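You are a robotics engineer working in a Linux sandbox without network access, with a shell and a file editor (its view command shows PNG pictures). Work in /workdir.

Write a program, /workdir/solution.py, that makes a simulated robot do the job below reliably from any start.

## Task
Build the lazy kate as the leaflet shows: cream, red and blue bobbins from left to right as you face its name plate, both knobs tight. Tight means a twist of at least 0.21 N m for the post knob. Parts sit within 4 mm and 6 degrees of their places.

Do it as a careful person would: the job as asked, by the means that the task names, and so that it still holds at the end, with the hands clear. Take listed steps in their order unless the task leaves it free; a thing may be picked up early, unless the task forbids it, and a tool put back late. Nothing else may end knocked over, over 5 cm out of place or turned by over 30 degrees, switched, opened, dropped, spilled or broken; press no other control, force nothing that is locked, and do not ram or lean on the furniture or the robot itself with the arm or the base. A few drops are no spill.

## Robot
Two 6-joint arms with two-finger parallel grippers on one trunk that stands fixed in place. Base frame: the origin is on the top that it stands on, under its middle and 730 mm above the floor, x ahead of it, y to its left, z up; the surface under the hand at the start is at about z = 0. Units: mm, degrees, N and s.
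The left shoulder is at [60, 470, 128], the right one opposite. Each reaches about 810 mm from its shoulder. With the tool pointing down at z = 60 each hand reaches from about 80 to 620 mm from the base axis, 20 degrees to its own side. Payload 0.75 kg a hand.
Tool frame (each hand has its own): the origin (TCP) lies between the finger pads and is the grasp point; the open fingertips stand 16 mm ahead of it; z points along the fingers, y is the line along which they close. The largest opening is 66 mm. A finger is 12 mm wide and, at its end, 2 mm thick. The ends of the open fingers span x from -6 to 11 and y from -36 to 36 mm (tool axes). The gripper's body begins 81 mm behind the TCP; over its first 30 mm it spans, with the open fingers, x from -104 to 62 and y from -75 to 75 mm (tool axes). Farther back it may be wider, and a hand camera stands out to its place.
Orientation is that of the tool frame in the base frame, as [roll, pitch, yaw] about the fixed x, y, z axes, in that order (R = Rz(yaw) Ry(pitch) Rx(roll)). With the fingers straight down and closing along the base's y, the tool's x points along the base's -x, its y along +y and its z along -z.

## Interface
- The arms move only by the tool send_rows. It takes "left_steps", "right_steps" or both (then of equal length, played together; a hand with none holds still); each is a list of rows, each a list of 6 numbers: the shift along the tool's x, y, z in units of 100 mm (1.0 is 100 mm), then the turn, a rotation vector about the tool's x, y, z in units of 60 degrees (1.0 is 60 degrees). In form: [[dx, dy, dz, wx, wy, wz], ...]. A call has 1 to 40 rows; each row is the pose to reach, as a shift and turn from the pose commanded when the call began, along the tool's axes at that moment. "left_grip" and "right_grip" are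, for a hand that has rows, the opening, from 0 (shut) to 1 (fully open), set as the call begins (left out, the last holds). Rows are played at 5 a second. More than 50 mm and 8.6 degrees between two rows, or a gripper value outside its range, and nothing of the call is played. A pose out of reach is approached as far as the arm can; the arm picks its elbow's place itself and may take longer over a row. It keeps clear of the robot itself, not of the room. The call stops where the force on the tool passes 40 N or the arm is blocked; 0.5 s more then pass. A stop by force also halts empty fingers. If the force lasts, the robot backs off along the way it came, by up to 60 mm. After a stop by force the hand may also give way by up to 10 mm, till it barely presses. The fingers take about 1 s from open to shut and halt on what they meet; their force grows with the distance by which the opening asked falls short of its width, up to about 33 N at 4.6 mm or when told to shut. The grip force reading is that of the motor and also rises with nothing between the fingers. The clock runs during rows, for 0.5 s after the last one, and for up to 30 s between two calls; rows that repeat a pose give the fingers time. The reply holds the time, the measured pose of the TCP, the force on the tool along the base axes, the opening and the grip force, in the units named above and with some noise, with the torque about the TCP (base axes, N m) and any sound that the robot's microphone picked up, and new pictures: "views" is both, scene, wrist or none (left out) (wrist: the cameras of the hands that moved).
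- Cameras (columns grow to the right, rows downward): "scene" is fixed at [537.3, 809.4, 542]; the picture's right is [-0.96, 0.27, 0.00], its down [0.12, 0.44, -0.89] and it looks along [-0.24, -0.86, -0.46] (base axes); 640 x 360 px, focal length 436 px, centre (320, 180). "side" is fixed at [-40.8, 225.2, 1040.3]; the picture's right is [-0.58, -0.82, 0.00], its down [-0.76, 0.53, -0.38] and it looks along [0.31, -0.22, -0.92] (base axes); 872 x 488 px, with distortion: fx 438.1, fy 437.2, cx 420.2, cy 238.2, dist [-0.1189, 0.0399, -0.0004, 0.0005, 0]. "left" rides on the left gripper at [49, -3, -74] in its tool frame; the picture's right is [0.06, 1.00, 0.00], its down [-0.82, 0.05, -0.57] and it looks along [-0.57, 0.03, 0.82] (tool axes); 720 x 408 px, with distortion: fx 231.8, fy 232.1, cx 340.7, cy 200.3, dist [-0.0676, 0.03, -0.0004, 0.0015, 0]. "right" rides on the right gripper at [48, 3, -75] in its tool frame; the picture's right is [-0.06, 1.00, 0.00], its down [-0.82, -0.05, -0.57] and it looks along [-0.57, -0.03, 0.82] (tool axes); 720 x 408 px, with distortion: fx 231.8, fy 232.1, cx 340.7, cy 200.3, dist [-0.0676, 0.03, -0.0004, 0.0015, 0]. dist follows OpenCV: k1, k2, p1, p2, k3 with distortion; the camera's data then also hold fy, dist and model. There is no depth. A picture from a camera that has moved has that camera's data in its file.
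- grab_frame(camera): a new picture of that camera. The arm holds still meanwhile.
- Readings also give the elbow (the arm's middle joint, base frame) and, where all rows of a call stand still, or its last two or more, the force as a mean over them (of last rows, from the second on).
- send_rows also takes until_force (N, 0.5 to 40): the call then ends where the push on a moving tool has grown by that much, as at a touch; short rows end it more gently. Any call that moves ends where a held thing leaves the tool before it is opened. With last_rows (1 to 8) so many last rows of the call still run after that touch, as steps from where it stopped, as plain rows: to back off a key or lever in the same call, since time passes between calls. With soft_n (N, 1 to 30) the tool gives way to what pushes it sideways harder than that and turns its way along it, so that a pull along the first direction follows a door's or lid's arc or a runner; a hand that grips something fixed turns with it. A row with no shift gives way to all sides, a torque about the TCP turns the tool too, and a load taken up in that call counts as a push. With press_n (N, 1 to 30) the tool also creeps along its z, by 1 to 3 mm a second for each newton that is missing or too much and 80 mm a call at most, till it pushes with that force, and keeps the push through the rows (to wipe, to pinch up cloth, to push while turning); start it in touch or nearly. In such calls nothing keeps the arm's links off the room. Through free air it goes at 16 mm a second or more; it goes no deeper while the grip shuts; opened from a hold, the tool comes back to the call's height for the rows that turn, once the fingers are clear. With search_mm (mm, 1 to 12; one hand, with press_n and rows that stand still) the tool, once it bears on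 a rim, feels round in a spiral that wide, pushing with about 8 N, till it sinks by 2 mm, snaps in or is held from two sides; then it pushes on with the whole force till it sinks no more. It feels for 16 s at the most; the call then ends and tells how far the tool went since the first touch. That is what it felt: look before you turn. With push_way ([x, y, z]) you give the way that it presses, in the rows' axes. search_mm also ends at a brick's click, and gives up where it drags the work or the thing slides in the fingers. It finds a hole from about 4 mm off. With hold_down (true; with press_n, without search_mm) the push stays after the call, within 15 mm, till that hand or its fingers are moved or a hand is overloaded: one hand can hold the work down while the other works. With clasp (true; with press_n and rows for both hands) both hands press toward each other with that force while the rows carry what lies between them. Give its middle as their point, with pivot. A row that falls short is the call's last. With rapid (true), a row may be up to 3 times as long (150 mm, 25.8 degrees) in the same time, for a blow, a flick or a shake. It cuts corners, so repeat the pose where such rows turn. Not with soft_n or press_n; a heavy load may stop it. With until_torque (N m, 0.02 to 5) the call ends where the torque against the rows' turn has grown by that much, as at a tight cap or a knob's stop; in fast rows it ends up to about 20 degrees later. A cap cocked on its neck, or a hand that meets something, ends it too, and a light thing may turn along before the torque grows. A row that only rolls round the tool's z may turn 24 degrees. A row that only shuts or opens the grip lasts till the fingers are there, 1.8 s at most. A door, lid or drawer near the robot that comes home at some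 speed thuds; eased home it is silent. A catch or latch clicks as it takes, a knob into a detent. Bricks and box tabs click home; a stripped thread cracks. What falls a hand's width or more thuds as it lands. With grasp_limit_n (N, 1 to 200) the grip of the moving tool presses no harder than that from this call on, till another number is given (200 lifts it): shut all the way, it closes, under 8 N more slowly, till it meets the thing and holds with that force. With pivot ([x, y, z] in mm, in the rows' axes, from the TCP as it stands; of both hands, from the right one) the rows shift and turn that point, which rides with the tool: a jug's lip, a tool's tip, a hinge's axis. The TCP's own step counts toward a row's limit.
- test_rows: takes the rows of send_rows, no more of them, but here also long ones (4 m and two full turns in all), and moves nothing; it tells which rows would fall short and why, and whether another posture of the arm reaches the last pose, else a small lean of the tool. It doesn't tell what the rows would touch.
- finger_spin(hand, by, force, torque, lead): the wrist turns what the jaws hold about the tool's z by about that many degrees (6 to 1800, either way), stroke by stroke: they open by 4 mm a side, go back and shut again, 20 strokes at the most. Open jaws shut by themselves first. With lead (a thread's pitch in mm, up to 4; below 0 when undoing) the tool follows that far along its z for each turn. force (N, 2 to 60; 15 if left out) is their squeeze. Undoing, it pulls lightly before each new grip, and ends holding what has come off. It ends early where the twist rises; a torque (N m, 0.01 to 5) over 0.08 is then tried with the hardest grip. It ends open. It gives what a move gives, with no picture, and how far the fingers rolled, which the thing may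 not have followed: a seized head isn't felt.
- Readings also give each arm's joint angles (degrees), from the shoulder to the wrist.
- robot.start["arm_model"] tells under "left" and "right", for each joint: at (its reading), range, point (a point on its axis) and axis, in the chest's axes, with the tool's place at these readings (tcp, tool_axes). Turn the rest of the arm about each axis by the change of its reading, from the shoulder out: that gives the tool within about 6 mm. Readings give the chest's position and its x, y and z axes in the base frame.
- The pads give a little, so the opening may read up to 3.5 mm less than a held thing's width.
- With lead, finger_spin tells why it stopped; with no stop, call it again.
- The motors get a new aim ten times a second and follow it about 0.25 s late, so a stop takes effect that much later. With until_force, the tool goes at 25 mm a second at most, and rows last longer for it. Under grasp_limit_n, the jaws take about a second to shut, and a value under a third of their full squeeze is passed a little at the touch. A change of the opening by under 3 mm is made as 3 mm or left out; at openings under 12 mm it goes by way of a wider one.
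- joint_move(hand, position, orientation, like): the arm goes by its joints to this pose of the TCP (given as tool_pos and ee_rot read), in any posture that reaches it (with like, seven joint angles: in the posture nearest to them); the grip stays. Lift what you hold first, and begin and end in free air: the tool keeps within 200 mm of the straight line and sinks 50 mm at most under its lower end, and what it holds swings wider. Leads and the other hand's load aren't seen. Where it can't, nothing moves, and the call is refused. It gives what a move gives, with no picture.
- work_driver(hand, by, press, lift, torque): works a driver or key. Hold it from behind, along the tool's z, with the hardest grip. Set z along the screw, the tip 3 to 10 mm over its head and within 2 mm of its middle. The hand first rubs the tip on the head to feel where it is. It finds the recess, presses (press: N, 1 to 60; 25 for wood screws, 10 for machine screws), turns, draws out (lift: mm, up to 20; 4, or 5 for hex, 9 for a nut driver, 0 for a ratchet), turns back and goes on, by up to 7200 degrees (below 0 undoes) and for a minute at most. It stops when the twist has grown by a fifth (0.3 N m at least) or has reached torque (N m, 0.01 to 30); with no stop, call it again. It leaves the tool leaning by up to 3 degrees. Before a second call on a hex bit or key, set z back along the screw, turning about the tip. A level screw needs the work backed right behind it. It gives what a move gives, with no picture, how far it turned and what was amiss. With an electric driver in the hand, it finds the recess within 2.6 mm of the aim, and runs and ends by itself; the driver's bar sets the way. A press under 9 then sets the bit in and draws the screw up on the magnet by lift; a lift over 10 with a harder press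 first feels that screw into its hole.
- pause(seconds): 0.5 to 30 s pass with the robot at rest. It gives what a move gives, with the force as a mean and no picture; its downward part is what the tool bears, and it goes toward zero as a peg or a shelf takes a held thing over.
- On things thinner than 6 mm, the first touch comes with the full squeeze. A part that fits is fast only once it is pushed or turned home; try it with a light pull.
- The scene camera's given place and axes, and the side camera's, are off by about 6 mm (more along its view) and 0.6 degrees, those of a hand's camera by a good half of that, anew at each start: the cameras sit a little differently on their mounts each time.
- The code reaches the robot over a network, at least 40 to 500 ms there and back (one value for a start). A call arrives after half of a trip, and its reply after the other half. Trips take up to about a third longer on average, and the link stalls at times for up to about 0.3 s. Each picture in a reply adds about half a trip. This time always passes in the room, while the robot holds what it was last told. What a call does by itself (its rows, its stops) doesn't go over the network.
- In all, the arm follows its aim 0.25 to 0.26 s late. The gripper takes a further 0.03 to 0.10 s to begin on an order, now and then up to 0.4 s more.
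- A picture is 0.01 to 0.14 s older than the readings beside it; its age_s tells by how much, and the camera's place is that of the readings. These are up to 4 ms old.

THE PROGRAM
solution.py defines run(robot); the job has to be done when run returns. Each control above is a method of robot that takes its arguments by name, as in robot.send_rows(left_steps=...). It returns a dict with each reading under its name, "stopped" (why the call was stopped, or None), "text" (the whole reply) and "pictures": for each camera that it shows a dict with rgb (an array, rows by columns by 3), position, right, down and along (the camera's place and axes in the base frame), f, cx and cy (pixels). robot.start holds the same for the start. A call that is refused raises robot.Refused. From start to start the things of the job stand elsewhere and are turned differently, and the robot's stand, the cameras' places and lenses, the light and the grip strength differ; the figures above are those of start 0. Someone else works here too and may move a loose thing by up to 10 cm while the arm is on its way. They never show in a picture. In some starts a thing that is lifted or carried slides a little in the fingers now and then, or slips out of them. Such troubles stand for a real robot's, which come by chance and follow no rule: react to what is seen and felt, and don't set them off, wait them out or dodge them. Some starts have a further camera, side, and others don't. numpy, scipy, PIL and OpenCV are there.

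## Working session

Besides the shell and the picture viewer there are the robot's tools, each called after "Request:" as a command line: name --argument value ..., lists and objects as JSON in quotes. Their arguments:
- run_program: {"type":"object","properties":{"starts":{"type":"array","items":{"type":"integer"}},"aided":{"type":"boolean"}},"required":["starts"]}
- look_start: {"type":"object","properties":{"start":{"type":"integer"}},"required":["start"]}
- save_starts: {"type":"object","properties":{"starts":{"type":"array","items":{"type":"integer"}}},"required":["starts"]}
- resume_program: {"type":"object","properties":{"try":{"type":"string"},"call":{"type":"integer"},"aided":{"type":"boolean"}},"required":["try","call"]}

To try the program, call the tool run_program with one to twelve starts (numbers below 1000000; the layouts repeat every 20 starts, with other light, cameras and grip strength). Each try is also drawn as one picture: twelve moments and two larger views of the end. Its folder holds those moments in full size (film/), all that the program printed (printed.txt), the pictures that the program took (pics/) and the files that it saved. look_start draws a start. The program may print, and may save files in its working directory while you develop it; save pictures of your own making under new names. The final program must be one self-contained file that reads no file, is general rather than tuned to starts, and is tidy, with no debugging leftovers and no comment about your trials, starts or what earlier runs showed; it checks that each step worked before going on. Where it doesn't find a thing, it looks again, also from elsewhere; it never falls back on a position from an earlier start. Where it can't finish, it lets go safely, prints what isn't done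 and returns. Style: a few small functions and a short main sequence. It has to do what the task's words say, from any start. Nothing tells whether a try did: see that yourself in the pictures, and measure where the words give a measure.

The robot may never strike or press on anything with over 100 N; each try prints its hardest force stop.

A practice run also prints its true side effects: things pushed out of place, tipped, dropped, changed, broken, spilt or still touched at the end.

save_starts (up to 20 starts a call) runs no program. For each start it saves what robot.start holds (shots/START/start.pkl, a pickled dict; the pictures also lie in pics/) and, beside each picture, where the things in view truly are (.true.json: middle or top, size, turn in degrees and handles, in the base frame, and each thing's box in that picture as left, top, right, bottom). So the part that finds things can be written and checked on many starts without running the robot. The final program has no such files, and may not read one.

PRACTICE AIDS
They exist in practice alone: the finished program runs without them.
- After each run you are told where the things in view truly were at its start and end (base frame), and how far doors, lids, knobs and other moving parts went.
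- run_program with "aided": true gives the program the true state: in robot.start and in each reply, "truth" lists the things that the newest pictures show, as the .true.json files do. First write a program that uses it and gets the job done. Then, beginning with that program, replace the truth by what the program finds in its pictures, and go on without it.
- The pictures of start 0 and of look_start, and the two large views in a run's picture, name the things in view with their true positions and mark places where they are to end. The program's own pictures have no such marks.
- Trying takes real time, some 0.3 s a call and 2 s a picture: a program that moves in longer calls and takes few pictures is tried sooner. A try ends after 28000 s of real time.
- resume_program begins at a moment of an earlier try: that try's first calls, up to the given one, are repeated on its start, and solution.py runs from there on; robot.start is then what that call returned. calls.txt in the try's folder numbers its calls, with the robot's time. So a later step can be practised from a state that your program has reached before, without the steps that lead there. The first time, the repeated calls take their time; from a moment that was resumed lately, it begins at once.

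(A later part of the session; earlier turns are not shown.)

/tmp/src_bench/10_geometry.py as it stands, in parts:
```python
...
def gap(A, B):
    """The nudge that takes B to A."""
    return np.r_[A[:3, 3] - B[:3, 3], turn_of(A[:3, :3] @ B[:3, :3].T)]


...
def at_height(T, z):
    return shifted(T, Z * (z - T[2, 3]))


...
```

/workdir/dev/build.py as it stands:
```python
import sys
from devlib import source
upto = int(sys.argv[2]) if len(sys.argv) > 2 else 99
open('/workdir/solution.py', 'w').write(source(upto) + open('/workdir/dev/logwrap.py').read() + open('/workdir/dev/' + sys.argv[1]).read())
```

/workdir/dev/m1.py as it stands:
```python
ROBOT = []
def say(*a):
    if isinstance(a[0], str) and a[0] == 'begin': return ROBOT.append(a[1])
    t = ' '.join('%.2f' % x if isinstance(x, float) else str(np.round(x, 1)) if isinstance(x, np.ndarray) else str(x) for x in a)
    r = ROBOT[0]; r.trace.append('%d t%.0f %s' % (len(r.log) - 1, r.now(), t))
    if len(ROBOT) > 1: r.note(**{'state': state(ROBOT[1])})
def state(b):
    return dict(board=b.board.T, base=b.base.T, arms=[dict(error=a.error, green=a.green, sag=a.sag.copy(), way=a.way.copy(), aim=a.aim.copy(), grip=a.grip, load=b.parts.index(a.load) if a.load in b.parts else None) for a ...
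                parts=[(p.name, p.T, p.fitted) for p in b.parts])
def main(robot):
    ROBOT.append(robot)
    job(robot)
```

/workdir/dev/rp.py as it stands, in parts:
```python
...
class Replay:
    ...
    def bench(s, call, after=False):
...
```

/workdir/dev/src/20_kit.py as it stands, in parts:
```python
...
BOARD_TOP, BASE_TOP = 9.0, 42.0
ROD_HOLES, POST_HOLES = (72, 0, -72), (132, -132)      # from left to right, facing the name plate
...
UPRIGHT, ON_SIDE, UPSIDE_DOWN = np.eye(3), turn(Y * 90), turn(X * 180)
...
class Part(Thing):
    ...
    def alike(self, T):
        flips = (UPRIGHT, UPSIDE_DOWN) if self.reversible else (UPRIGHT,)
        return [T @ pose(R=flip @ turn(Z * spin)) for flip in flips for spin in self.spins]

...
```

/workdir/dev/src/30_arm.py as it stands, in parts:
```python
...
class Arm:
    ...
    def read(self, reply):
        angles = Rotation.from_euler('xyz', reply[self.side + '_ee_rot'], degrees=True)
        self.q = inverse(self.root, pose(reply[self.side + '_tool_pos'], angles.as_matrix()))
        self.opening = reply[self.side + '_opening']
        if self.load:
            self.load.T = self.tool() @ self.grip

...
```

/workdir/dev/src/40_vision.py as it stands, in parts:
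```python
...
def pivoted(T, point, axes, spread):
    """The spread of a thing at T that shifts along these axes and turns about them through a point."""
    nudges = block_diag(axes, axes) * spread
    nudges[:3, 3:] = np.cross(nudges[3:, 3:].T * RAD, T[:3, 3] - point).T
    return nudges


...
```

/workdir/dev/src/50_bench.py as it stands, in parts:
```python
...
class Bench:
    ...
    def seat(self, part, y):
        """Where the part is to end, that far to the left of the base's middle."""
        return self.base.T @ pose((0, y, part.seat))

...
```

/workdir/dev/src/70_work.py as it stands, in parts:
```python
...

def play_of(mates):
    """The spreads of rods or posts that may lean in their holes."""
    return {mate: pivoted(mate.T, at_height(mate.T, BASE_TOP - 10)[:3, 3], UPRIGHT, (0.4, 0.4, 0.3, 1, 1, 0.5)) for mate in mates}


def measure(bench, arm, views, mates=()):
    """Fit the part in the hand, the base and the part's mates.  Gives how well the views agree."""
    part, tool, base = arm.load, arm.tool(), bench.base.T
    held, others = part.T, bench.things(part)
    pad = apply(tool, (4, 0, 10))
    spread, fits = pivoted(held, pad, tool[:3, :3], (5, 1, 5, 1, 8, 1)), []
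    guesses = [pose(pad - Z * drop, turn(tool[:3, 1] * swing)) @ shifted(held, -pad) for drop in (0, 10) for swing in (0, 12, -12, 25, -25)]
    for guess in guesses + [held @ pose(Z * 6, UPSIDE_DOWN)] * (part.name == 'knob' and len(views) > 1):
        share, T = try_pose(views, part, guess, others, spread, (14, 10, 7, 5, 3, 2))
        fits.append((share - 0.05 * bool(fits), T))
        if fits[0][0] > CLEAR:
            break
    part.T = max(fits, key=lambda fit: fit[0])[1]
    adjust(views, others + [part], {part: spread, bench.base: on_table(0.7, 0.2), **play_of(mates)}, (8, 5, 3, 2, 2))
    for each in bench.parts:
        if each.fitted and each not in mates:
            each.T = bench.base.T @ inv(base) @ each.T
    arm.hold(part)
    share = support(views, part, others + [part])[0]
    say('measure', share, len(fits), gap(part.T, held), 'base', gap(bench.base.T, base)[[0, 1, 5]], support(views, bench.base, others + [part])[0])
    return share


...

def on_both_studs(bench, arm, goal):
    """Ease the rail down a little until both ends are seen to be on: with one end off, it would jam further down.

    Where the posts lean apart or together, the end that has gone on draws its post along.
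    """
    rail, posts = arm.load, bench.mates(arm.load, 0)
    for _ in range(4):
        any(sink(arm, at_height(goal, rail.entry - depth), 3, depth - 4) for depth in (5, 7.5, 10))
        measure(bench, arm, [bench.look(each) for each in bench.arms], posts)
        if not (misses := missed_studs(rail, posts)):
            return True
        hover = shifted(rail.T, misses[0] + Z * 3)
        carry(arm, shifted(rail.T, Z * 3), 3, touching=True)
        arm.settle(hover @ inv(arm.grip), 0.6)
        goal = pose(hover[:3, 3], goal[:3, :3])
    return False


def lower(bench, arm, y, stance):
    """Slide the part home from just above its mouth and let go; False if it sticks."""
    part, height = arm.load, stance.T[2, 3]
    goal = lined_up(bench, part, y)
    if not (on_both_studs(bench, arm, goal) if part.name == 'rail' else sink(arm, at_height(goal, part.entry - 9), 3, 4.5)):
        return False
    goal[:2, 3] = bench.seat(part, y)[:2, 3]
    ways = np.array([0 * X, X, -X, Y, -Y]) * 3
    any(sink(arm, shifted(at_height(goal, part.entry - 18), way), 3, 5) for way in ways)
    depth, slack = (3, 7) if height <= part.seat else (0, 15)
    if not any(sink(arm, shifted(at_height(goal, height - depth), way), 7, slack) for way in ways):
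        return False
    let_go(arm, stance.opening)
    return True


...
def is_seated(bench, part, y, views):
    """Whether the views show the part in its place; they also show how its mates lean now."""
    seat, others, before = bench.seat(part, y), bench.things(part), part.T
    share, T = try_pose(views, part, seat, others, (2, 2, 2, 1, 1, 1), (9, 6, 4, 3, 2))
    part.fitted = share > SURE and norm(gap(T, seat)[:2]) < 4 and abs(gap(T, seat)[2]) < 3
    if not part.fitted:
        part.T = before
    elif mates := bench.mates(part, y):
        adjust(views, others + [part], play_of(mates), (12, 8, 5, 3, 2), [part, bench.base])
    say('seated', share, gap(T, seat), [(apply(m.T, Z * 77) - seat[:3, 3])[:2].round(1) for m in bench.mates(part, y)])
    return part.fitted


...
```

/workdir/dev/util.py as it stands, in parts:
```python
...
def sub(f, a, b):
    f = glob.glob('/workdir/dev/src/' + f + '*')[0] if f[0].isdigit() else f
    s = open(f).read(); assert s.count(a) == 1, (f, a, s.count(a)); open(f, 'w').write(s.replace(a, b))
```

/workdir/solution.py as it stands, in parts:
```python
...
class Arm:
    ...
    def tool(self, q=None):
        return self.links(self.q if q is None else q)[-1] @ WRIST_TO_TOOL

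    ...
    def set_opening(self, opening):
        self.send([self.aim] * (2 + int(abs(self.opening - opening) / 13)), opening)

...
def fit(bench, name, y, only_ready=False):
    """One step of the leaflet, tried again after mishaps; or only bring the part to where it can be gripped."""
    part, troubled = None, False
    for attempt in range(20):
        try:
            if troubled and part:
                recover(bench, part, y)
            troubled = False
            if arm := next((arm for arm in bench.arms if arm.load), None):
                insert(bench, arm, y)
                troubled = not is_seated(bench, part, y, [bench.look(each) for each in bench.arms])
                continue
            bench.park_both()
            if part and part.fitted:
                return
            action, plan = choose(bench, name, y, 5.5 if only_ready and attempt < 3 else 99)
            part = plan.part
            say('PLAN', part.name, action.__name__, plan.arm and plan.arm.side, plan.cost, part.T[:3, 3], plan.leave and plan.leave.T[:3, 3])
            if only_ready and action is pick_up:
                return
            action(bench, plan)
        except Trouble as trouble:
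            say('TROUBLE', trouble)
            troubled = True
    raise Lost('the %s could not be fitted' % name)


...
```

```bash
cd /workdir/dev; cat src/50_bench.py src/60_plan.py; diff src_bak_023/70_work.py src/70_work.py; cat logwrap.py
```

```text
# ---------------------------------------------------------------- the bench

# Tool poses of the left hand (place, heading, tilt); the right hand's are their mirror images.
PARKED = (230, 400, 290), 0, 0
SURVEY = [((220, 440, 255), 60, -25), ((230, 130, 270), 50, -25), ((240, 110, 250), 90, -20), ((320, 200, 245), -10, 30),
          ((380, 170, 250), -20, -5), ((220, 130, 245), -90, -10), ((430, 390, 245), -100, -25), ((230, 450, 250), -90, 15)]


def posture(arm, place, heading, tilt):
    return arm.joints(pose(np.multiply(place, (1, arm.outward, 1)), pointing(heading * arm.outward, tilt)))


def strain(q):
    """How awkward a posture is: 0 well inside the joints' ranges."""
    room = np.minimum(q - JOINT_LOW, JOINT_HIGH - q)
    return np.sum(np.maximum(1 - room / [30, 20, 32, 60, 18, 60], 0) ** 2) * 3 + abs(q[3]) / 150 + abs(q[5]) / 400


def ways_out(arm, q):
    """Postures above and behind one."""
    T = arm.tool(q)
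    lifted = [arm.joints(shifted(T @ pose(-Z * back), Z * up)) for up in (30, 75, 135, 210) for back in (0, 50)]
    return lifted + [p - [0, lean, 0, 0, 0, 0] for p in (q, lifted[3]) for lean in (12, 25)]


def ways_round(arm, q):
    """Postures all round one, to wriggle out of a tight spot."""
    steps = itertools.product((-45, -25, 0, 25), (-25, 0, 25), (5, 90), [0], [0], (-15, 0, 15))
    return [arm.joints(nudge(arm.tool(q), np.array(step, float))) for step in steps]


def shortest_path(nodes, free):
    """The nodes after the first on the shortest free way to the second, or None."""
    queue, reached = [(0, 0, [0])], set()
    while queue:
        _, length, path = heapq.heappop(queue)
        last = nodes[path[-1]]
        if path[-1] in reached or (length and not free(nodes[path[-2]], last)):
            continue
        if path[-1] == 1:
            return [nodes[k] for k in path[1:]]
        reached.add(path[-1])
        for k, node in enumerate(nodes):
            further = length + norm(node - last) + 5
            heapq.heappush(queue, (further + norm(nodes[1] - node), further, path + [k]))


class Bench:
    """What is known of the table, and how the arms look and travel over it."""

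    def __init__(self, robot):
        self.robot = robot
        self.arms = [Arm(robot, side) for side in ('left', 'right')]
        self.board, self.base, self.easel = make_board(), make_base(), make_easel()
        self.room = make_room([arm.root[:3, 3] for arm in self.arms])
        self.parts, self.views = [], []

    def other(self, arm):
        return self.arms[1 - self.arms.index(arm)]

    def things(self, *without):
        return [self.board, self.base, self.easel, self.room] + [part for part in self.parts if part not in without]

    def seat(self, part, y):
        """Where the part is to end, that far to the left of the base's middle."""
        return self.base.T @ pose((0, y, part.seat))

    def mates(self, part, y):
        """The fitted rods or posts that the part goes onto."""
        return [each for each in self.parts if each.fitted and each.name == part.onto
                and norm((each.T - self.seat(part, y))[:2, 3]) < part.corners[:, 1].max()]

    def obstacles(self, arm, *without):
        return solids_of(self.things(arm.load, *without)) + self.other(arm).solids()

    def ready_for(self, part):
        """The bench as it will be once the steps before this part's are done."""
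        later, loose = copy.copy(self), [each for each in self.parts if not each.fitted]
        later.parts = list(self.parts)
        for name, y in itertools.takewhile(lambda step: step[0] != part.name, STEPS):
            if each := next((each for each in loose if each.name == name), None):
                loose.remove(each)
                later.parts[self.parts.index(each)] = Thing(name, each.solids, T=self.seat(each, y))
        return later

    def look(self, arm, lenience=0.25):
        picture = self.robot.grab_frame(camera=arm.side)['pictures'][arm.side]
        return View(arm, arm.q, picture, self.other(arm).solids() + arm.solids()[-2:], lenience)

    def route(self, arm, goal, opening):
        """Postures to pass through on a free way to the goal, as far from everything as can be had."""
        obstacles = Obstacles(self.obstacles(arm))

        def room(q):
            load = arm.load.placed(arm.tool(q) @ arm.grip) if arm.load else []
            return obstacles.clearance(arm.solids(q, opening) + load, arm.own_room(q, opening)) if arm.allows(q, -7) else -99

        def roomy(q):
            return room(q) > min(margin, *(r - 1 + 0.15 * norm(arm.tool(q)[:3, 3] - p) for r, p in ends))

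        def free(a, b):
            steps = int(max(np.abs(b - a).max() / 4, norm(gap(arm.tool(a), arm.tool(b))[:3]) / min(margin + 2, 12))) + 2
            postures = np.linspace(a, b, steps)
            return all(map(roomy, np.vstack([postures[2::5], postures])))

        ends = [(room(q), arm.tool(q)[:3, 3]) for q in (arm.q, goal)]
        stops = [*ways_out(arm, arm.q), *ways_out(arm, goal), posture(arm, *PARKED), posture(arm, (300, 200, 380), -30, 20)]
        tight = [near for q in (arm.q, goal) if room(q) < 19 for near in ways_round(arm, q)]
        for margin, more in ((19, []), (10, []), (4, []), (4, tight), (1, tight)):
            if path := shortest_path([arm.q, goal, *filter(roomy, stops + more)], free):
                return path
        raise Trouble('no free way for the %s arm' % arm.side)

    def travel(self, arm, goal, opening=None):
        widest = arm.opening if opening is None else max(opening, arm.opening)
        for stop in self.route(arm, goal, widest):
            if np.abs(stop - arm.q).max() > 2:
                arm.swing(stop, opening)
        if opening is not None and abs(arm.opening - opening) > 3:
            arm.set_opening(opening)

    def park(self, arm):
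        self.travel(arm, posture(arm, *PARKED), MAX_OPENING)

    def park_both(self):
        for arm in sorted(self.arms, key=lambda arm: arm.opening, reverse=True):
            self.park(arm)

    def viewpoints(self, arm, place, subject=(), keep_clear=(), unlike=(), slopes=(25, 45, 70), nearest=150):
        """Postures from which the arm's camera sees a place, the best first.

        Nearness counts, and a line of sight across the headings in `unlike`.
        """
        ranked = []
        for reach, slope, heading in itertools.product(nearest + np.array([0, 40, 90, 160, 250]), slopes, range(0, 360, 15)):
            ray, R = pointing(heading, 90 - slope)[:, 2], pointing(heading, 76 - slope)
            q = arm.joints(pose(place - ray * reach - R @ CAMERA, R))
            if arm.allows(q, 3):
                across = sum(min(abs(np.sin((heading - other) * RAD)), 0.8) for other in unlike)
                ranked.append((reach / 100 + strain(q) - 4 * across, q, place - ray * reach))
        obstacles = Obstacles(self.obstacles(arm) + list(keep_clear))
        points = place + 7 * np.array([X, -X, Y, -Y, Z])
        screens = self.obstacles(arm, *subject)
        for _, q, eye in sorted(ranked, key=lambda entry: entry[0]):
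            if not hidden(eye, points, screens).any() and obstacles.clearance(arm.solids(q, MAX_OPENING), arm.own_room(q, MAX_OPENING)) > 18:
                yield q

    def look_at(self, arm, place, lenience=0.0, **how):
        """Bring the camera to see a place; None where it cannot."""
        for q in itertools.islice(self.viewpoints(arm, place, **how), 3):
            try:
                self.travel(arm, q, MAX_OPENING)
            except Trouble:
                continue
            return self.look(arm, lenience)

    def survey(self, aside):
        """Picture the whole table with both hands; `aside` (0, 1 or 2) varies from where."""
        self.views = []
        for arm in self.arms:
            arm.swing(posture(arm, *PARKED), MAX_OPENING)
        for arm in self.arms:
            shots = []
            for place, heading, tilt in SURVEY:
                arm.swing(posture(arm, place + aside * np.array([12, -25, 0]), heading - aside * 12, tilt))
                shots.append((arm.q, self.robot.grab_frame(camera=arm.side)['pictures'][arm.side]))
            arm.swing(posture(arm, *PARKED))
            arm.green = board_green([picture for _, picture in shots])
            self.views += [View(arm, q, picture, self.other(arm).solids() + arm.solids(q)[-2:]) for q, picture in shots]

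    def calibrate(self):
        for aside in range(3):
            self.survey(aside)
            if calibrate(self.views, self.arms, self.board, self.base) > SURE:
                self.easel.T = self.board.T
                return
        raise Lost('the kit board and the base are not where the cameras can make them out')

    def look_round(self, place, subject=(), count=2, unlike=(), **how):
        """Views of a place from different sides."""
        views = []
        self.park_both()
        for arm in sorted(self.arms, key=lambda arm: norm(arm.root[:3, 3] - place)):
            while len(views) < count and (view := self.look_at(arm, place, subject=subject, unlike=[*unlike, *(v.heading for v in views)], **how)):
                views.append(view)
            self.park(arm)
        return views

    def closer_look(self, part):
        """Check a doubtful find from nearby, and tell how well it holds up."""
        part.views = self.look_round(part.T[:3, 3], [part], slopes=part.slopes, lenience=part.lenience)
        share, part.T = best_pose(part.views, part, level(part), part.T[:3, 3], self.things(part))
        say('closer', part.name, share, part.T[:3, 3], part.T[2, 2])
        return share

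    def find(self, part, views):
        """Search the views for a part, and add it to the known things."""
        last, fits = part.T, candidates(views, part, self.things())
        self.parts.append(part)
        for share, part.T in itertools.islice(fits, 4):
            part.views = views
            part.straighten()
            if (share > CLEAR and part.T[2, 2] > 0.7) or (share > 0.15 and self.closer_look(part) > part.sure):
                part.straighten()
                say('found', part.name, share, part.T[:3, 3], part.T[2, 2])
                return True
        self.parts.remove(part)
        part.T = last
        return False

    def search(self, part):
        """Look for a part all over the table, from other places than at first."""
        for aside in (1, 2):
            self.park_both()
            self.survey(aside)
            if self.find(part, self.views):
                return
        raise Lost('a %s is nowhere to be seen' % part.name)

    def find_again(self, part):
        """Look for a part that is no longer where it was: first round about there, then everywhere."""
        self.parts, last = [each for each in self.parts if each is not part], part.T[:3, 3]
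        views = [view for slopes in ((55, 75), (35, 45)) for view in self.look_round(np.r_[last[:2], 50], slopes=slopes, nearest=240)]
        if not self.find(part, views):
            self.search(part)
        part.seen_twice = norm(part.T[:3, 3] - last) < 6

    def find_name_plate(self):
        """Turn the base's frame so that its x points away from someone who faces the name plate."""
        ys = np.tile(np.arange(-140, 141, 4), 3)
        face = apply(self.base.T, np.c_[np.full(len(ys), -55.5), ys, np.repeat((23, 29, 35), len(ys) // 3)])
        for view in self.look_round(apply(self.base.T, (-64, 0, 30)), count=1, slopes=(25, 45), unlike=[90]):
            hue, seen = sample(view.tone, view.project(face))[:, :2], view.sees(face, self.things())
            middle, ends = hue[seen & (abs(ys) < 40)], hue[seen & (abs(ys) > 60)]
            if min(len(middle), len(ends)) > 10:
                say('plate', view.eye, np.median(middle, axis=0) * 100, np.median(ends, axis=0) * 100, len(middle), len(ends))
                if norm(np.median(middle, axis=0) - np.median(ends, axis=0)) < 0.2:
                    self.base.T = self.base.T @ pose(R=turn(Z * 180))
                return
        raise Lost('the side of the base that has the name plate cannot be made out')


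# ---------------------------------------------------------------- choosing grasps

HOVER = 25.0    # how far above its mouth a part is first measured
LIFT = 45.0

# The pose of the part while the fingers shut or open, and how wide they stand round it.
Stance = namedtuple('Stance', 'cost T opening')
Plan = namedtuple('Plan', 'cost part arm grasp take leave')


def backed(T, share=1.0):
    """Where the open hand stands before it comes to a tool pose, and after it."""
    return shifted(T @ pose(-Z * 30 * share), Z * 35 * share)


class Site:
    """A place where one arm is to take or leave a part."""

    def __init__(self, bench, arm, part, options, top):
        """options are (cost, pose of the part); top is the height to which the part is lifted there."""
        self.arm, self.part, self.options, self.top = arm, part, options, top
        placed = bench.obstacles(arm, part)
        middle = min(T[2, 3] for _, T in options)
        low = [apply(T, solid.corners)[:, 2].max() < middle for solid, T in placed]
        self.floors = Obstacles([pair for pair, is_low in zip(placed, low) if is_low])
        self.walls = Obstacles([pair for pair, is_low in zip(placed, low) if not is_low])

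    def reachable(self, G):
        """The options that the arm reaches with this grasp, the easiest first."""
        found = []
        for cost, T in self.options:
            if (T @ G)[2, 2] < -0.2 and self.arm.allows(q := self.arm.joints(T @ G), 2):
                lifted = self.arm.joints(at_height(T, self.top) @ G)
                found.append((cost + max(strain(q), strain(lifted)), T))
        return sorted(found, key=lambda entry: entry[0])

    def room(self, tool, rise, opening):
        """The hand's least clearance on its ways in and out; fingertips may all but touch the floor."""
        least = 12.0
        for T in (tool, backed(tool, 0.4), backed(tool), shifted(tool, Z * rise / 2), shifted(tool, Z * rise)):
            q = self.arm.joints(T)
            solids = self.arm.solids(q, opening)
            if least < 2.5 or not self.arm.allows(q) or self.floors.clearance(solids[0:4:2], 1) < -0.8:
                return 0.0
            least = min(least, self.arm.own_room(q, opening))
            least = self.floors.clearance([solids[1], *solids[3:]], self.walls.clearance(solids, least))
        return least

    def best(self, G, reachable, bound):
        """The cheapest stance under the bound, or None."""
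        best = None
        for cost, T in reachable:
            for extra, opening in ((0, min(self.part.width + 18, MAX_OPENING)), (1, self.part.width + 8)):
                if cost + extra < bound and (room := self.room(T @ G, self.top - T[2, 3], opening)) >= 2.5:
                    total = cost + extra + ((12 - room) / 5) ** 2
                    if total < bound:
                        best, bound = Stance(total, T, opening), total
        return best


def best_plan(bench, part, goals, top, grasps):
    """The best way for either arm to bring the part to one of the goals, given as (cost, pose)."""
    tries, best = [], None
    for arm in bench.arms:
        sites = Site(bench, arm, part, part.as_gripped(), part.T[2, 3] + LIFT), Site(bench, arm, part, goals, top)
        for G, cost in grasps:
            if all(lists := [site.reachable(G) for site in sites]):
                tries.append((cost + lists[0][0][0] + lists[1][0][0], cost, arm, G, sites, lists))
    for _, cost, arm, G, sites, lists in sorted(tries, key=lambda entry: entry[0]):
        bound = (best.cost if best else 99) - cost
        take = sites[0].best(G, lists[0], bound - lists[1][0][0])
        leave = take and sites[1].best(G, lists[1], bound - take.cost)
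        if leave:
            best = Plan(cost + take.cost + leave.cost, part, arm, G, take, leave)
    return best


def seat_goals(part, seat):
    return [(drop / 25, shifted(T, Z * drop)) for T in part.alike(seat) for drop in part.drops]


def fitting_plan(bench, part, seat):
    return best_plan(bench.ready_for(part), part, seat_goals(part, seat), part.entry + HOVER, part.grasps)


def leaving_stance(bench, arm, goals, top):
    """The best of the goals for the part in the hand as it is gripped now, or None."""
    site, G = Site(bench, arm, arm.load, goals, top), inv(arm.grip)
    return site.best(G, site.reachable(G), 99)


def free_spots(bench, part, R):
    """Poses for the part on bare parts of the board, the roomiest and most central first."""
    floors = bench.board.solids[:2] + bench.room.solids[:1]
    obstacles, spots = Obstacles([pair for pair in solids_of(bench.things(part)) if pair[0] not in floors]), []
    headings = (0,) if R is UPRIGHT else range(0, 360, 45)
    for x, y, heading in itertools.product((-130, -60, 0, 55, 132), range(-360, 361, 60), headings):
        T = bench.board.T @ pose((x, y, BOARD_TOP - (part.corners @ R[2]).min()), turn(Z * heading) @ R)
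        if (room := obstacles.clearance(part.placed(T), 35)) > 10:
            spots.append((abs(T[1, 3]) / 20 + norm(T[:2, 3] - part.T[:2, 3]) / 15 - room, T))
    return [T for _, T in sorted(spots, key=lambda spot: spot[0])]


def moving_plan(bench, part, spot):
    return best_plan(bench, part, [(0, T) for T in part.alike(spot)], spot[2, 3] + LIFT, part.grasps + part.spare_grasps)


def staging_plan(bench, part, seat):
    """A way to set the part down where and how it can be gripped better."""
    now, plans = part.T, []
    for R in (*part.rests, ON_SIDE):
        for spot in free_spots(bench, part, R)[:16]:
            if plan := moving_plan(bench, part, spot):
                part.T = spot
                onward = fitting_plan(bench, part, seat)
                if R is not part.rests[0] and not onward:
                    onward = moving_plan(bench, part, laid(part, part.rests[0], spot[:3, 3], bench.board, bench.base))
                part.T = now
                if onward or (R is ON_SIDE and now[2, 2] < -0.7):
                    plans.append((plan.cost + (onward.cost if onward else 10) + norm((spot - now)[:3, 3]) / 60, plan))
        if plans:
            return min(plans, key=lambda entry: entry[0])[1]


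def drawing_plan(bench, rail):
    """A way to draw a rail that lies flat and too near the leaflet toward the robot; its stances are tool poses."""
    beyond = apply(inv(bench.board.T), rail.T[:3, 3])[0] - 120
    across = np.cross(rail.T[:3, 1], Z)
    across *= np.sign(across[0]) / norm(across)
    if beyond < 8 or across[0] < 0.7 or abs(rail.T[2, 0]) > 0.4:
        return None
    edge = max(apply(rail.T, rail.corners * (1, 0, 1)), key=lambda point: point[2] + 0.4 * point @ across)
    for tilt, slide in itertools.product((30, 37, 44, 51), (0, 35, -35)):
        tip = edge + across * 6 - Z * 4 + rail.T[:3, 1] * slide
        start = pose(tip, pointing(heading_of(across), tilt)) @ pose((-9, 0, -16))
        end = shifted(start, -across * (max(beyond, 20) + 2))
        for arm in sorted(bench.arms, key=lambda arm: norm(arm.root[:3, 3] - tip)):
            site = Site(bench, arm, rail, [(0, shifted(rail.T, Z * 3))], 0)
            if min(site.room(T, 0, MAX_OPENING) for T in (start, end)) > 3:
                return Plan(0, rail, arm, None, Stance(0, start, MAX_OPENING), Stance(0, end, MAX_OPENING))


43c43,45
<         arm.move(shifted(tool, miss * min(1, 6 / norm(miss))), 5, touching=True)
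---
>         arm.move(shifted(tool, miss * min(1, min(arm.give(8), 6) / norm(miss))), 5, touching=True)
>     if part.name == 'rod' and abs(source[2, 2]) < 0.7:      # too thin to judge its height: the tips ride on the floor
>         arm.move(shifted(tool, -Z * (2 + arm.give(4))), 5, touching=True)
122c124
<     for guess in guesses + [held @ pose(Z * 6, UPSIDE_DOWN)] * (part.name == 'knob'):
---
>     for guess in guesses + [held @ pose(Z * 6, UPSIDE_DOWN)] * (part.name == 'knob' and len(views) > 1):
189a192,200
> def missed_studs(rail, posts):
>     """The way from each hole of the rail that has not gone on to its stud, the most leaning post first."""
>     mouths = apply(rail.T, np.outer(POST_HOLES, Y) - Z * 7)
>     tops = [apply(post.T, Z * 79.5) for post in sorted(posts, key=lambda post: post.T[2, 2])]
>     ways = [min(top - mouths, key=norm) for top in tops]
>     say('ends', mouths[:, 2] + 7, *ways)
>     return [way * (1, 1, 0) for way in ways if way[2] < 2]
> 
> 
191,196c202,216
<     """Ease the rail down a little, and look whether both ends have gone on: with one end off, it would jam further down."""
<     rail = arm.load
<     any(sink(arm, at_height(goal, rail.entry - depth), 3, depth - 4) for depth in (5, 7.5, 10))
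<     measure(bench, arm, [bench.look(each) for each in bench.arms])
<     say('ends', apply(rail.T, np.outer(POST_HOLES, Y))[:, 2])
<     return apply(rail.T, np.outer(POST_HOLES, Y))[:, 2].max() < rail.entry - 2
---
>     """Ease the rail down a little until both ends are seen to be on: with one end off, it would jam further down.
> 
>     Where the posts lean apart or together, the end that has gone on draws its post along.
>     """
>     rail, posts = arm.load, bench.mates(arm.load, 0)
>     for _ in range(4):
>         any(sink(arm, at_height(goal, rail.entry - depth), 3, depth - 4) for depth in (5, 7.5, 10))
>         measure(bench, arm, [bench.look(each) for each in bench.arms], posts)
>         if not (misses := missed_studs(rail, posts)):
>             return True
>         hover = shifted(rail.T, misses[0] + Z * 3)
>         carry(arm, shifted(rail.T, Z * 3), 3, touching=True)
>         arm.settle(hover @ inv(arm.grip), 0.6)
>         goal = pose(hover[:3, 3], goal[:3, :3])
>     return False
259a280,281
>             arm.move(shifted(arm.tool(), -Z * arm.give(8)), 4, touching=True)     # the turning may have drawn the post up
>             say('pushed', arm.tool()[:3, 3] - knob.T[:3, 3])


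# ---------------------------------------------------------------- DEV
import pickle, time, traceback
job = run
np.set_printoptions(precision=2, suppress=True, linewidth=200)
class Log:
    def __init__(s, robot):
        s._r = robot; s.start = robot.start; s.Refused = robot.Refused; s.log = [('start', {}, s._strip(robot.start))]; s.trace = []
    def _strip(s, r):
        r = dict(r)
        if r.get('pictures'):
            r['pictures'] = {c: {k: v for k, v in p.items() if k != 'rgb'} for c, p in r['pictures'].items()}
        return r
    def now(s): return next(r['time'] for _, _, r in s.log[::-1] if 'time' in r)
    def __getattr__(s, n):
        f = getattr(s._r, n)
        def g(**kw):
            r = f(**kw); s.log.append((n, kw, s._strip(r))); return r
        return g
    def note(s, **kw): s.log[-1][2].setdefault('note', {}).update(kw)
    def save(s):
        pickle.dump(s.log, open('log.pkl', 'wb')); open('trace.txt', 'w').write('\n'.join(s.trace) + '\n')
def run(robot):
    robot = Log(robot)
    try: main(robot)
    except Exception: robot.trace.append(traceback.format_exc()[-1500:]); print(traceback.format_exc()[-200:])
    finally: robot.save()
```

```bash
cd /workdir/dev; cp -r src src_bak_027; cat > ed20.py <<'EOF'
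from util import sub
import re
s = open('src/70_work.py').read()
old = open('src_bak_023/70_work.py').read()
a = s[s.index('def missed_studs'):s.index('def lower(')]
b = old[old.index('def on_both_studs'):old.index('def lower(')]
sub('70', a, b)
a = s[s.index('def play_of'):s.index('def measure(')]
sub('70', a, '''def play_of(bench, mates):
    """The spreads of rods and posts in their holes: a rod may lean, a post stands nearly upright."""
    spreads = {}
    for mate in mates:
        play = 0.4, 0.4, 0.3, 1, 1, 0.5
        if mate.name == 'post':
            seats = [T for y in POST_HOLES for T in mate.alike(bench.seat(mate, y))]
            mate.T, play = min(seats, key=lambda T: norm(gap(T, mate.T))), (0.3, 0.3, 1, 0.3, 0.3, 1.5)
        spreads[mate] = pivoted(mate.T, at_height(mate.T, BASE_TOP - 10)[:3, 3], UPRIGHT, play)
    return spreads


''')
sub('70', '**play_of(mates)}', '**play_of(bench, mates)}')
sub('70', 'others + [part], play_of(mates), (12', 'others + [part], play_of(bench, mates), (12')
EOF
python3 ed20.py; grep -n "play_of" src/*; sed -n '/^def on_both_studs/,/^def lower/p' src/70_work.py; cat sm.py; cat devlib.py; free -m; ls ../runs | tail -30; df -h /workdir | tail -1
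```

```text
src/70_work.py:112:def play_of(bench, mates):
src/70_work.py:137:    adjust(views, others + [part], {part: spread, bench.base: on_table(0.7, 0.2), **play_of(bench, mates)}, (8, 5, 3, 2, 2))
src/70_work.py:324:        adjust(views, others + [part], play_of(bench, mates), (12, 8, 5, 3, 2), [part, bench.base])
def on_both_studs(bench, arm, goal):
    """Ease the rail down a little, and look whether both ends have gone on: with one end off, it would jam further down."""
    rail = arm.load
    any(sink(arm, at_height(goal, rail.entry - depth), 3, depth - 4) for depth in (5, 7.5, 10))
    measure(bench, arm, [bench.look(each) for each in bench.arms])
    say('ends', apply(rail.T, np.outer(POST_HOLES, Y))[:, 2])
    return apply(rail.T, np.outer(POST_HOLES, Y))[:, 2].max() < rail.entry - 2


def lower(bench, arm, y, stance):
# summary of runs: troubles, low scores
import sys, glob, re
for d in sorted(f[:-10] for f in glob.glob('/workdir/runs/%s*/trace.txt' % sys.argv[1])):
    L = open(d + '/trace.txt').read().split('\n'); out = []; part = ''; last = None
    for l in L:
        w = l.split()
        if len(w) < 3 or not w[0].isdigit(): continue
        if w[2] == 'PLAN':
            part = w[3]
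            if 'pick_up' not in l: out.append('%s %s:%s' % (w[0], part, re.search('restage|draw_nearer|look_again', l)[0]))
        if w[2] in ('TROUBLE', 'LOST'):
            t = ' '.join(w[3:]).replace('the ', '')
            t = 'moved' if 'not where' in t else 'slip' if 'left tool' in t else 'nogrip' if 'not in' in t else t[:70]
            if (w[0], t) != last: out.append('%s %s:%s' % (w[0], part, t))
            last = (w[0], t)
        if w[2] == 'seated' and float(w[3]) < 0.55: out.append('%s %s:seated%s' % (w[0], part, w[3]))
        if w[2] == 'stuck': out.append('%s stuck%s' % (w[0], w[3]))
        if w[2] == 'measure' and float(w[3]) < 0.45: out.append('%s %s:meas%s' % (w[0], part, w[3]))
        if w[2] == 'confirm' and 0.35 < (s := float([x for x in w[3:] if re.match(r'\d\.\d\d', x)][0])) < 0.58: out.append('%s %s:conf%.2f' % (w[0], part, s))
        if w[2] == 'closer' and (s := float([x for x in w[3:] if re.match(r'\d\.\d\d', x)][0])) < 0.55: out.append('%s %s:closer%.2f' % (w[0], w[3], s))
    print(d.split('start')[1], '|', '; '.join(out), '| tighten x%d' % sum('tighten' in l for l in L))
import glob, pickle, json, numpy as np, cv2, sys
np.set_printoptions(precision=2, suppress=True, linewidth=200)
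from util import *
def source(upto=99): return ''.join(open(f).read() for f in sorted(glob.glob('/workdir/dev/src/*.py')) if int(f.split('/')[-1][:2]) <= upto)
def truth(s):
    T = {}
    for f in glob.glob(f'/workdir/shots/{s % 20}/pics/*.true.json'):
        for t in json.load(open(f))['things']: T[(t['name'], tuple(t['centre']))] = t
    return list(T.values())
class Fake:
    def __init__(s, start): s.start = start
def draw(view, things, scale=1, blockers=None, extra=()):
    im = cv2.resize(view.rgb, None, fx=scale, fy=scale, interpolation=cv2.INTER_CUBIC)
    def dots(P, col):
        for u in view.project(P):
            x, y = ((u + .5) * scale - .5).round().astype(int); im[max(y, 0):y + 1 + (scale > 1), max(x, 0):x + 2] = col
    for b in things:
        rows = view.outline(b, things if blockers is None else blockers)
        dots(b.edges[rows, :3] @ b.T[:3, :3].T + b.T[:3, 3], (255, 0, 255))
    for sol, T in extra:
        P = sol.edges[:, :3] @ T[:3, :3].T + T[:3, 3]; dots(P[view.frames(P)], (0, 255, 255))
    return im
def replay_views(run, G):
    """All views of a dev run, with the calibration noted in it; each has .call and .other (the other arm's q, opening)."""
    L = load(run); robot = Fake(L[0][2]); arms = [G['Arm'](robot, s) for s in ('left', 'right')]
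    nt = [r['note'] for n, kw, r in L if 'errors' in r.get('note', {})][0]
    for a, e, g in zip(arms, nt['errors'], nt['greens']): a.error, a.green = e, g
    board, base = G['make_board'](), G['make_base'](); board.T, base.T = nt['board'], nt['base']
    V = {}
    for i, (n, kw, r) in enumerate(L):
        if 'left_ee_rot' in r:
            for a in arms: a.read(r)
        for a, b in (arms, arms[::-1]):
            p = (r.get('pictures') or {}).get(a.side)
            if p and 'file' in p:
                v = G['View'](a, dict(p, rgb=rgb(p))); v.call = i; v.other = (b, b.q, b.opening); V[i] = v
    return L, arms, board, base, V
def crop(v, im, P, w, h, scale):
    c = ((v.project(np.array(P, float)) + .5) * scale).astype(int); x = int(np.clip(c[0] - w // 2, 0, im.shape[1] - w)); y = int(np.clip(c[1] - h // 2, 0, im.shape[0] - h))
    return im[y:y + h, x:x + w]
               total        used        free      shared  buff/cache   available
Mem:            3984         373        3515          13         335        3611
Swap:              0           0           0
023_start128
023_start129
023_start131
023_start135
024_start120
025_start141
025_start143
025_start144
025_start146
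025_start147
025_start149
025_start152
025_start153
025_start154
025_start156
025_start157
025_start158
026_start160
026_start161
026_start162
026_start164
026_start165
026_start167
026_start168
026_start171
026_start172
026_start175
026_start176
026_start179
027_start167
/dev/vda        252G  7.7G   74G  10% /
```

```bash
cd /workdir/dev; cat > ed21.py <<'EOF'
from util import sub
sub('70', '''    left = gap(tool, arm.tool())[:3]
    arm.set_opening(0)
    say('grip', miss, left, arm.opening)
''', '''    arm.set_opening(0)
    say('grip', miss, gap(tool, arm.tool())[:3], arm.opening)
''')
sub('80', '''    except (Trouble, Lost) as reason:
        say('LOST', reason)
''', '''    except Exception as reason:
        say('LOST', reason, traceback.format_exc()[-1500:] * (type(reason) not in (Trouble, Lost)))
''')
EOF
python3 ed21.py
cat > final.py <<'EOF'
import glob, re, ast, sys
text = '\n\n\n'.join(open(f).read().strip('\n') for f in sorted(glob.glob('/workdir/dev/src/*.py'))) + '\n'
text = ''.join(l for l in text.splitlines(True) if not l.lstrip().startswith('say('))
text = text.replace('except Trouble as trouble:', 'except Trouble:')
assert 'say(' not in text
tree = ast.parse(text)
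# unused names
for fn in ast.walk(tree):
    if isinstance(fn, ast.FunctionDef):
        st = {n.id for n in ast.walk(fn) if isinstance(n, ast.Name) and isinstance(n.ctx, ast.Store)} | {a.arg for a in fn.args.args}
        ld = {n.id for n in ast.walk(fn) if isinstance(n, ast.Name) and isinstance(n.ctx, ast.Load)}
        if un := st - ld - {'_', 'self'}: print('unused in', fn.name, un)
for name in set(re.findall(r'(?:def|class) (\w+)', text)) | set(re.findall(r'\b[A-Z][A-Z_]{2,}\b', text)) | set(re.findall(r'self\.(\w+)', text)) | set(re.findall(r'import (\w+)', text)):
    if len(re.findall(r'\b%s\b' % name, text)) < 2: print('once:', name)
print('lines', text.count('\n'), 'longest', max(map(len, text.splitlines())))
open(sys.argv[1] if len(sys.argv) > 1 else '/tmp/final.py', 'w').write(text)
EOF
python3 final.py; python3 -c "import pyflakes" ; python3 build.py m1.py; python3 -c "
import ast;ast.parse(open('/workdir/solution.py').read())"
```

```text
once: BORDER_REPLICATE
once: run
once: INTER_LINEAR
lines 1800 longest 147
Traceback (most recent call last):
  File "<string>", line 1, in <module>
    import pyflakes
ModuleNotFoundError: No module named 'pyflakes'
```

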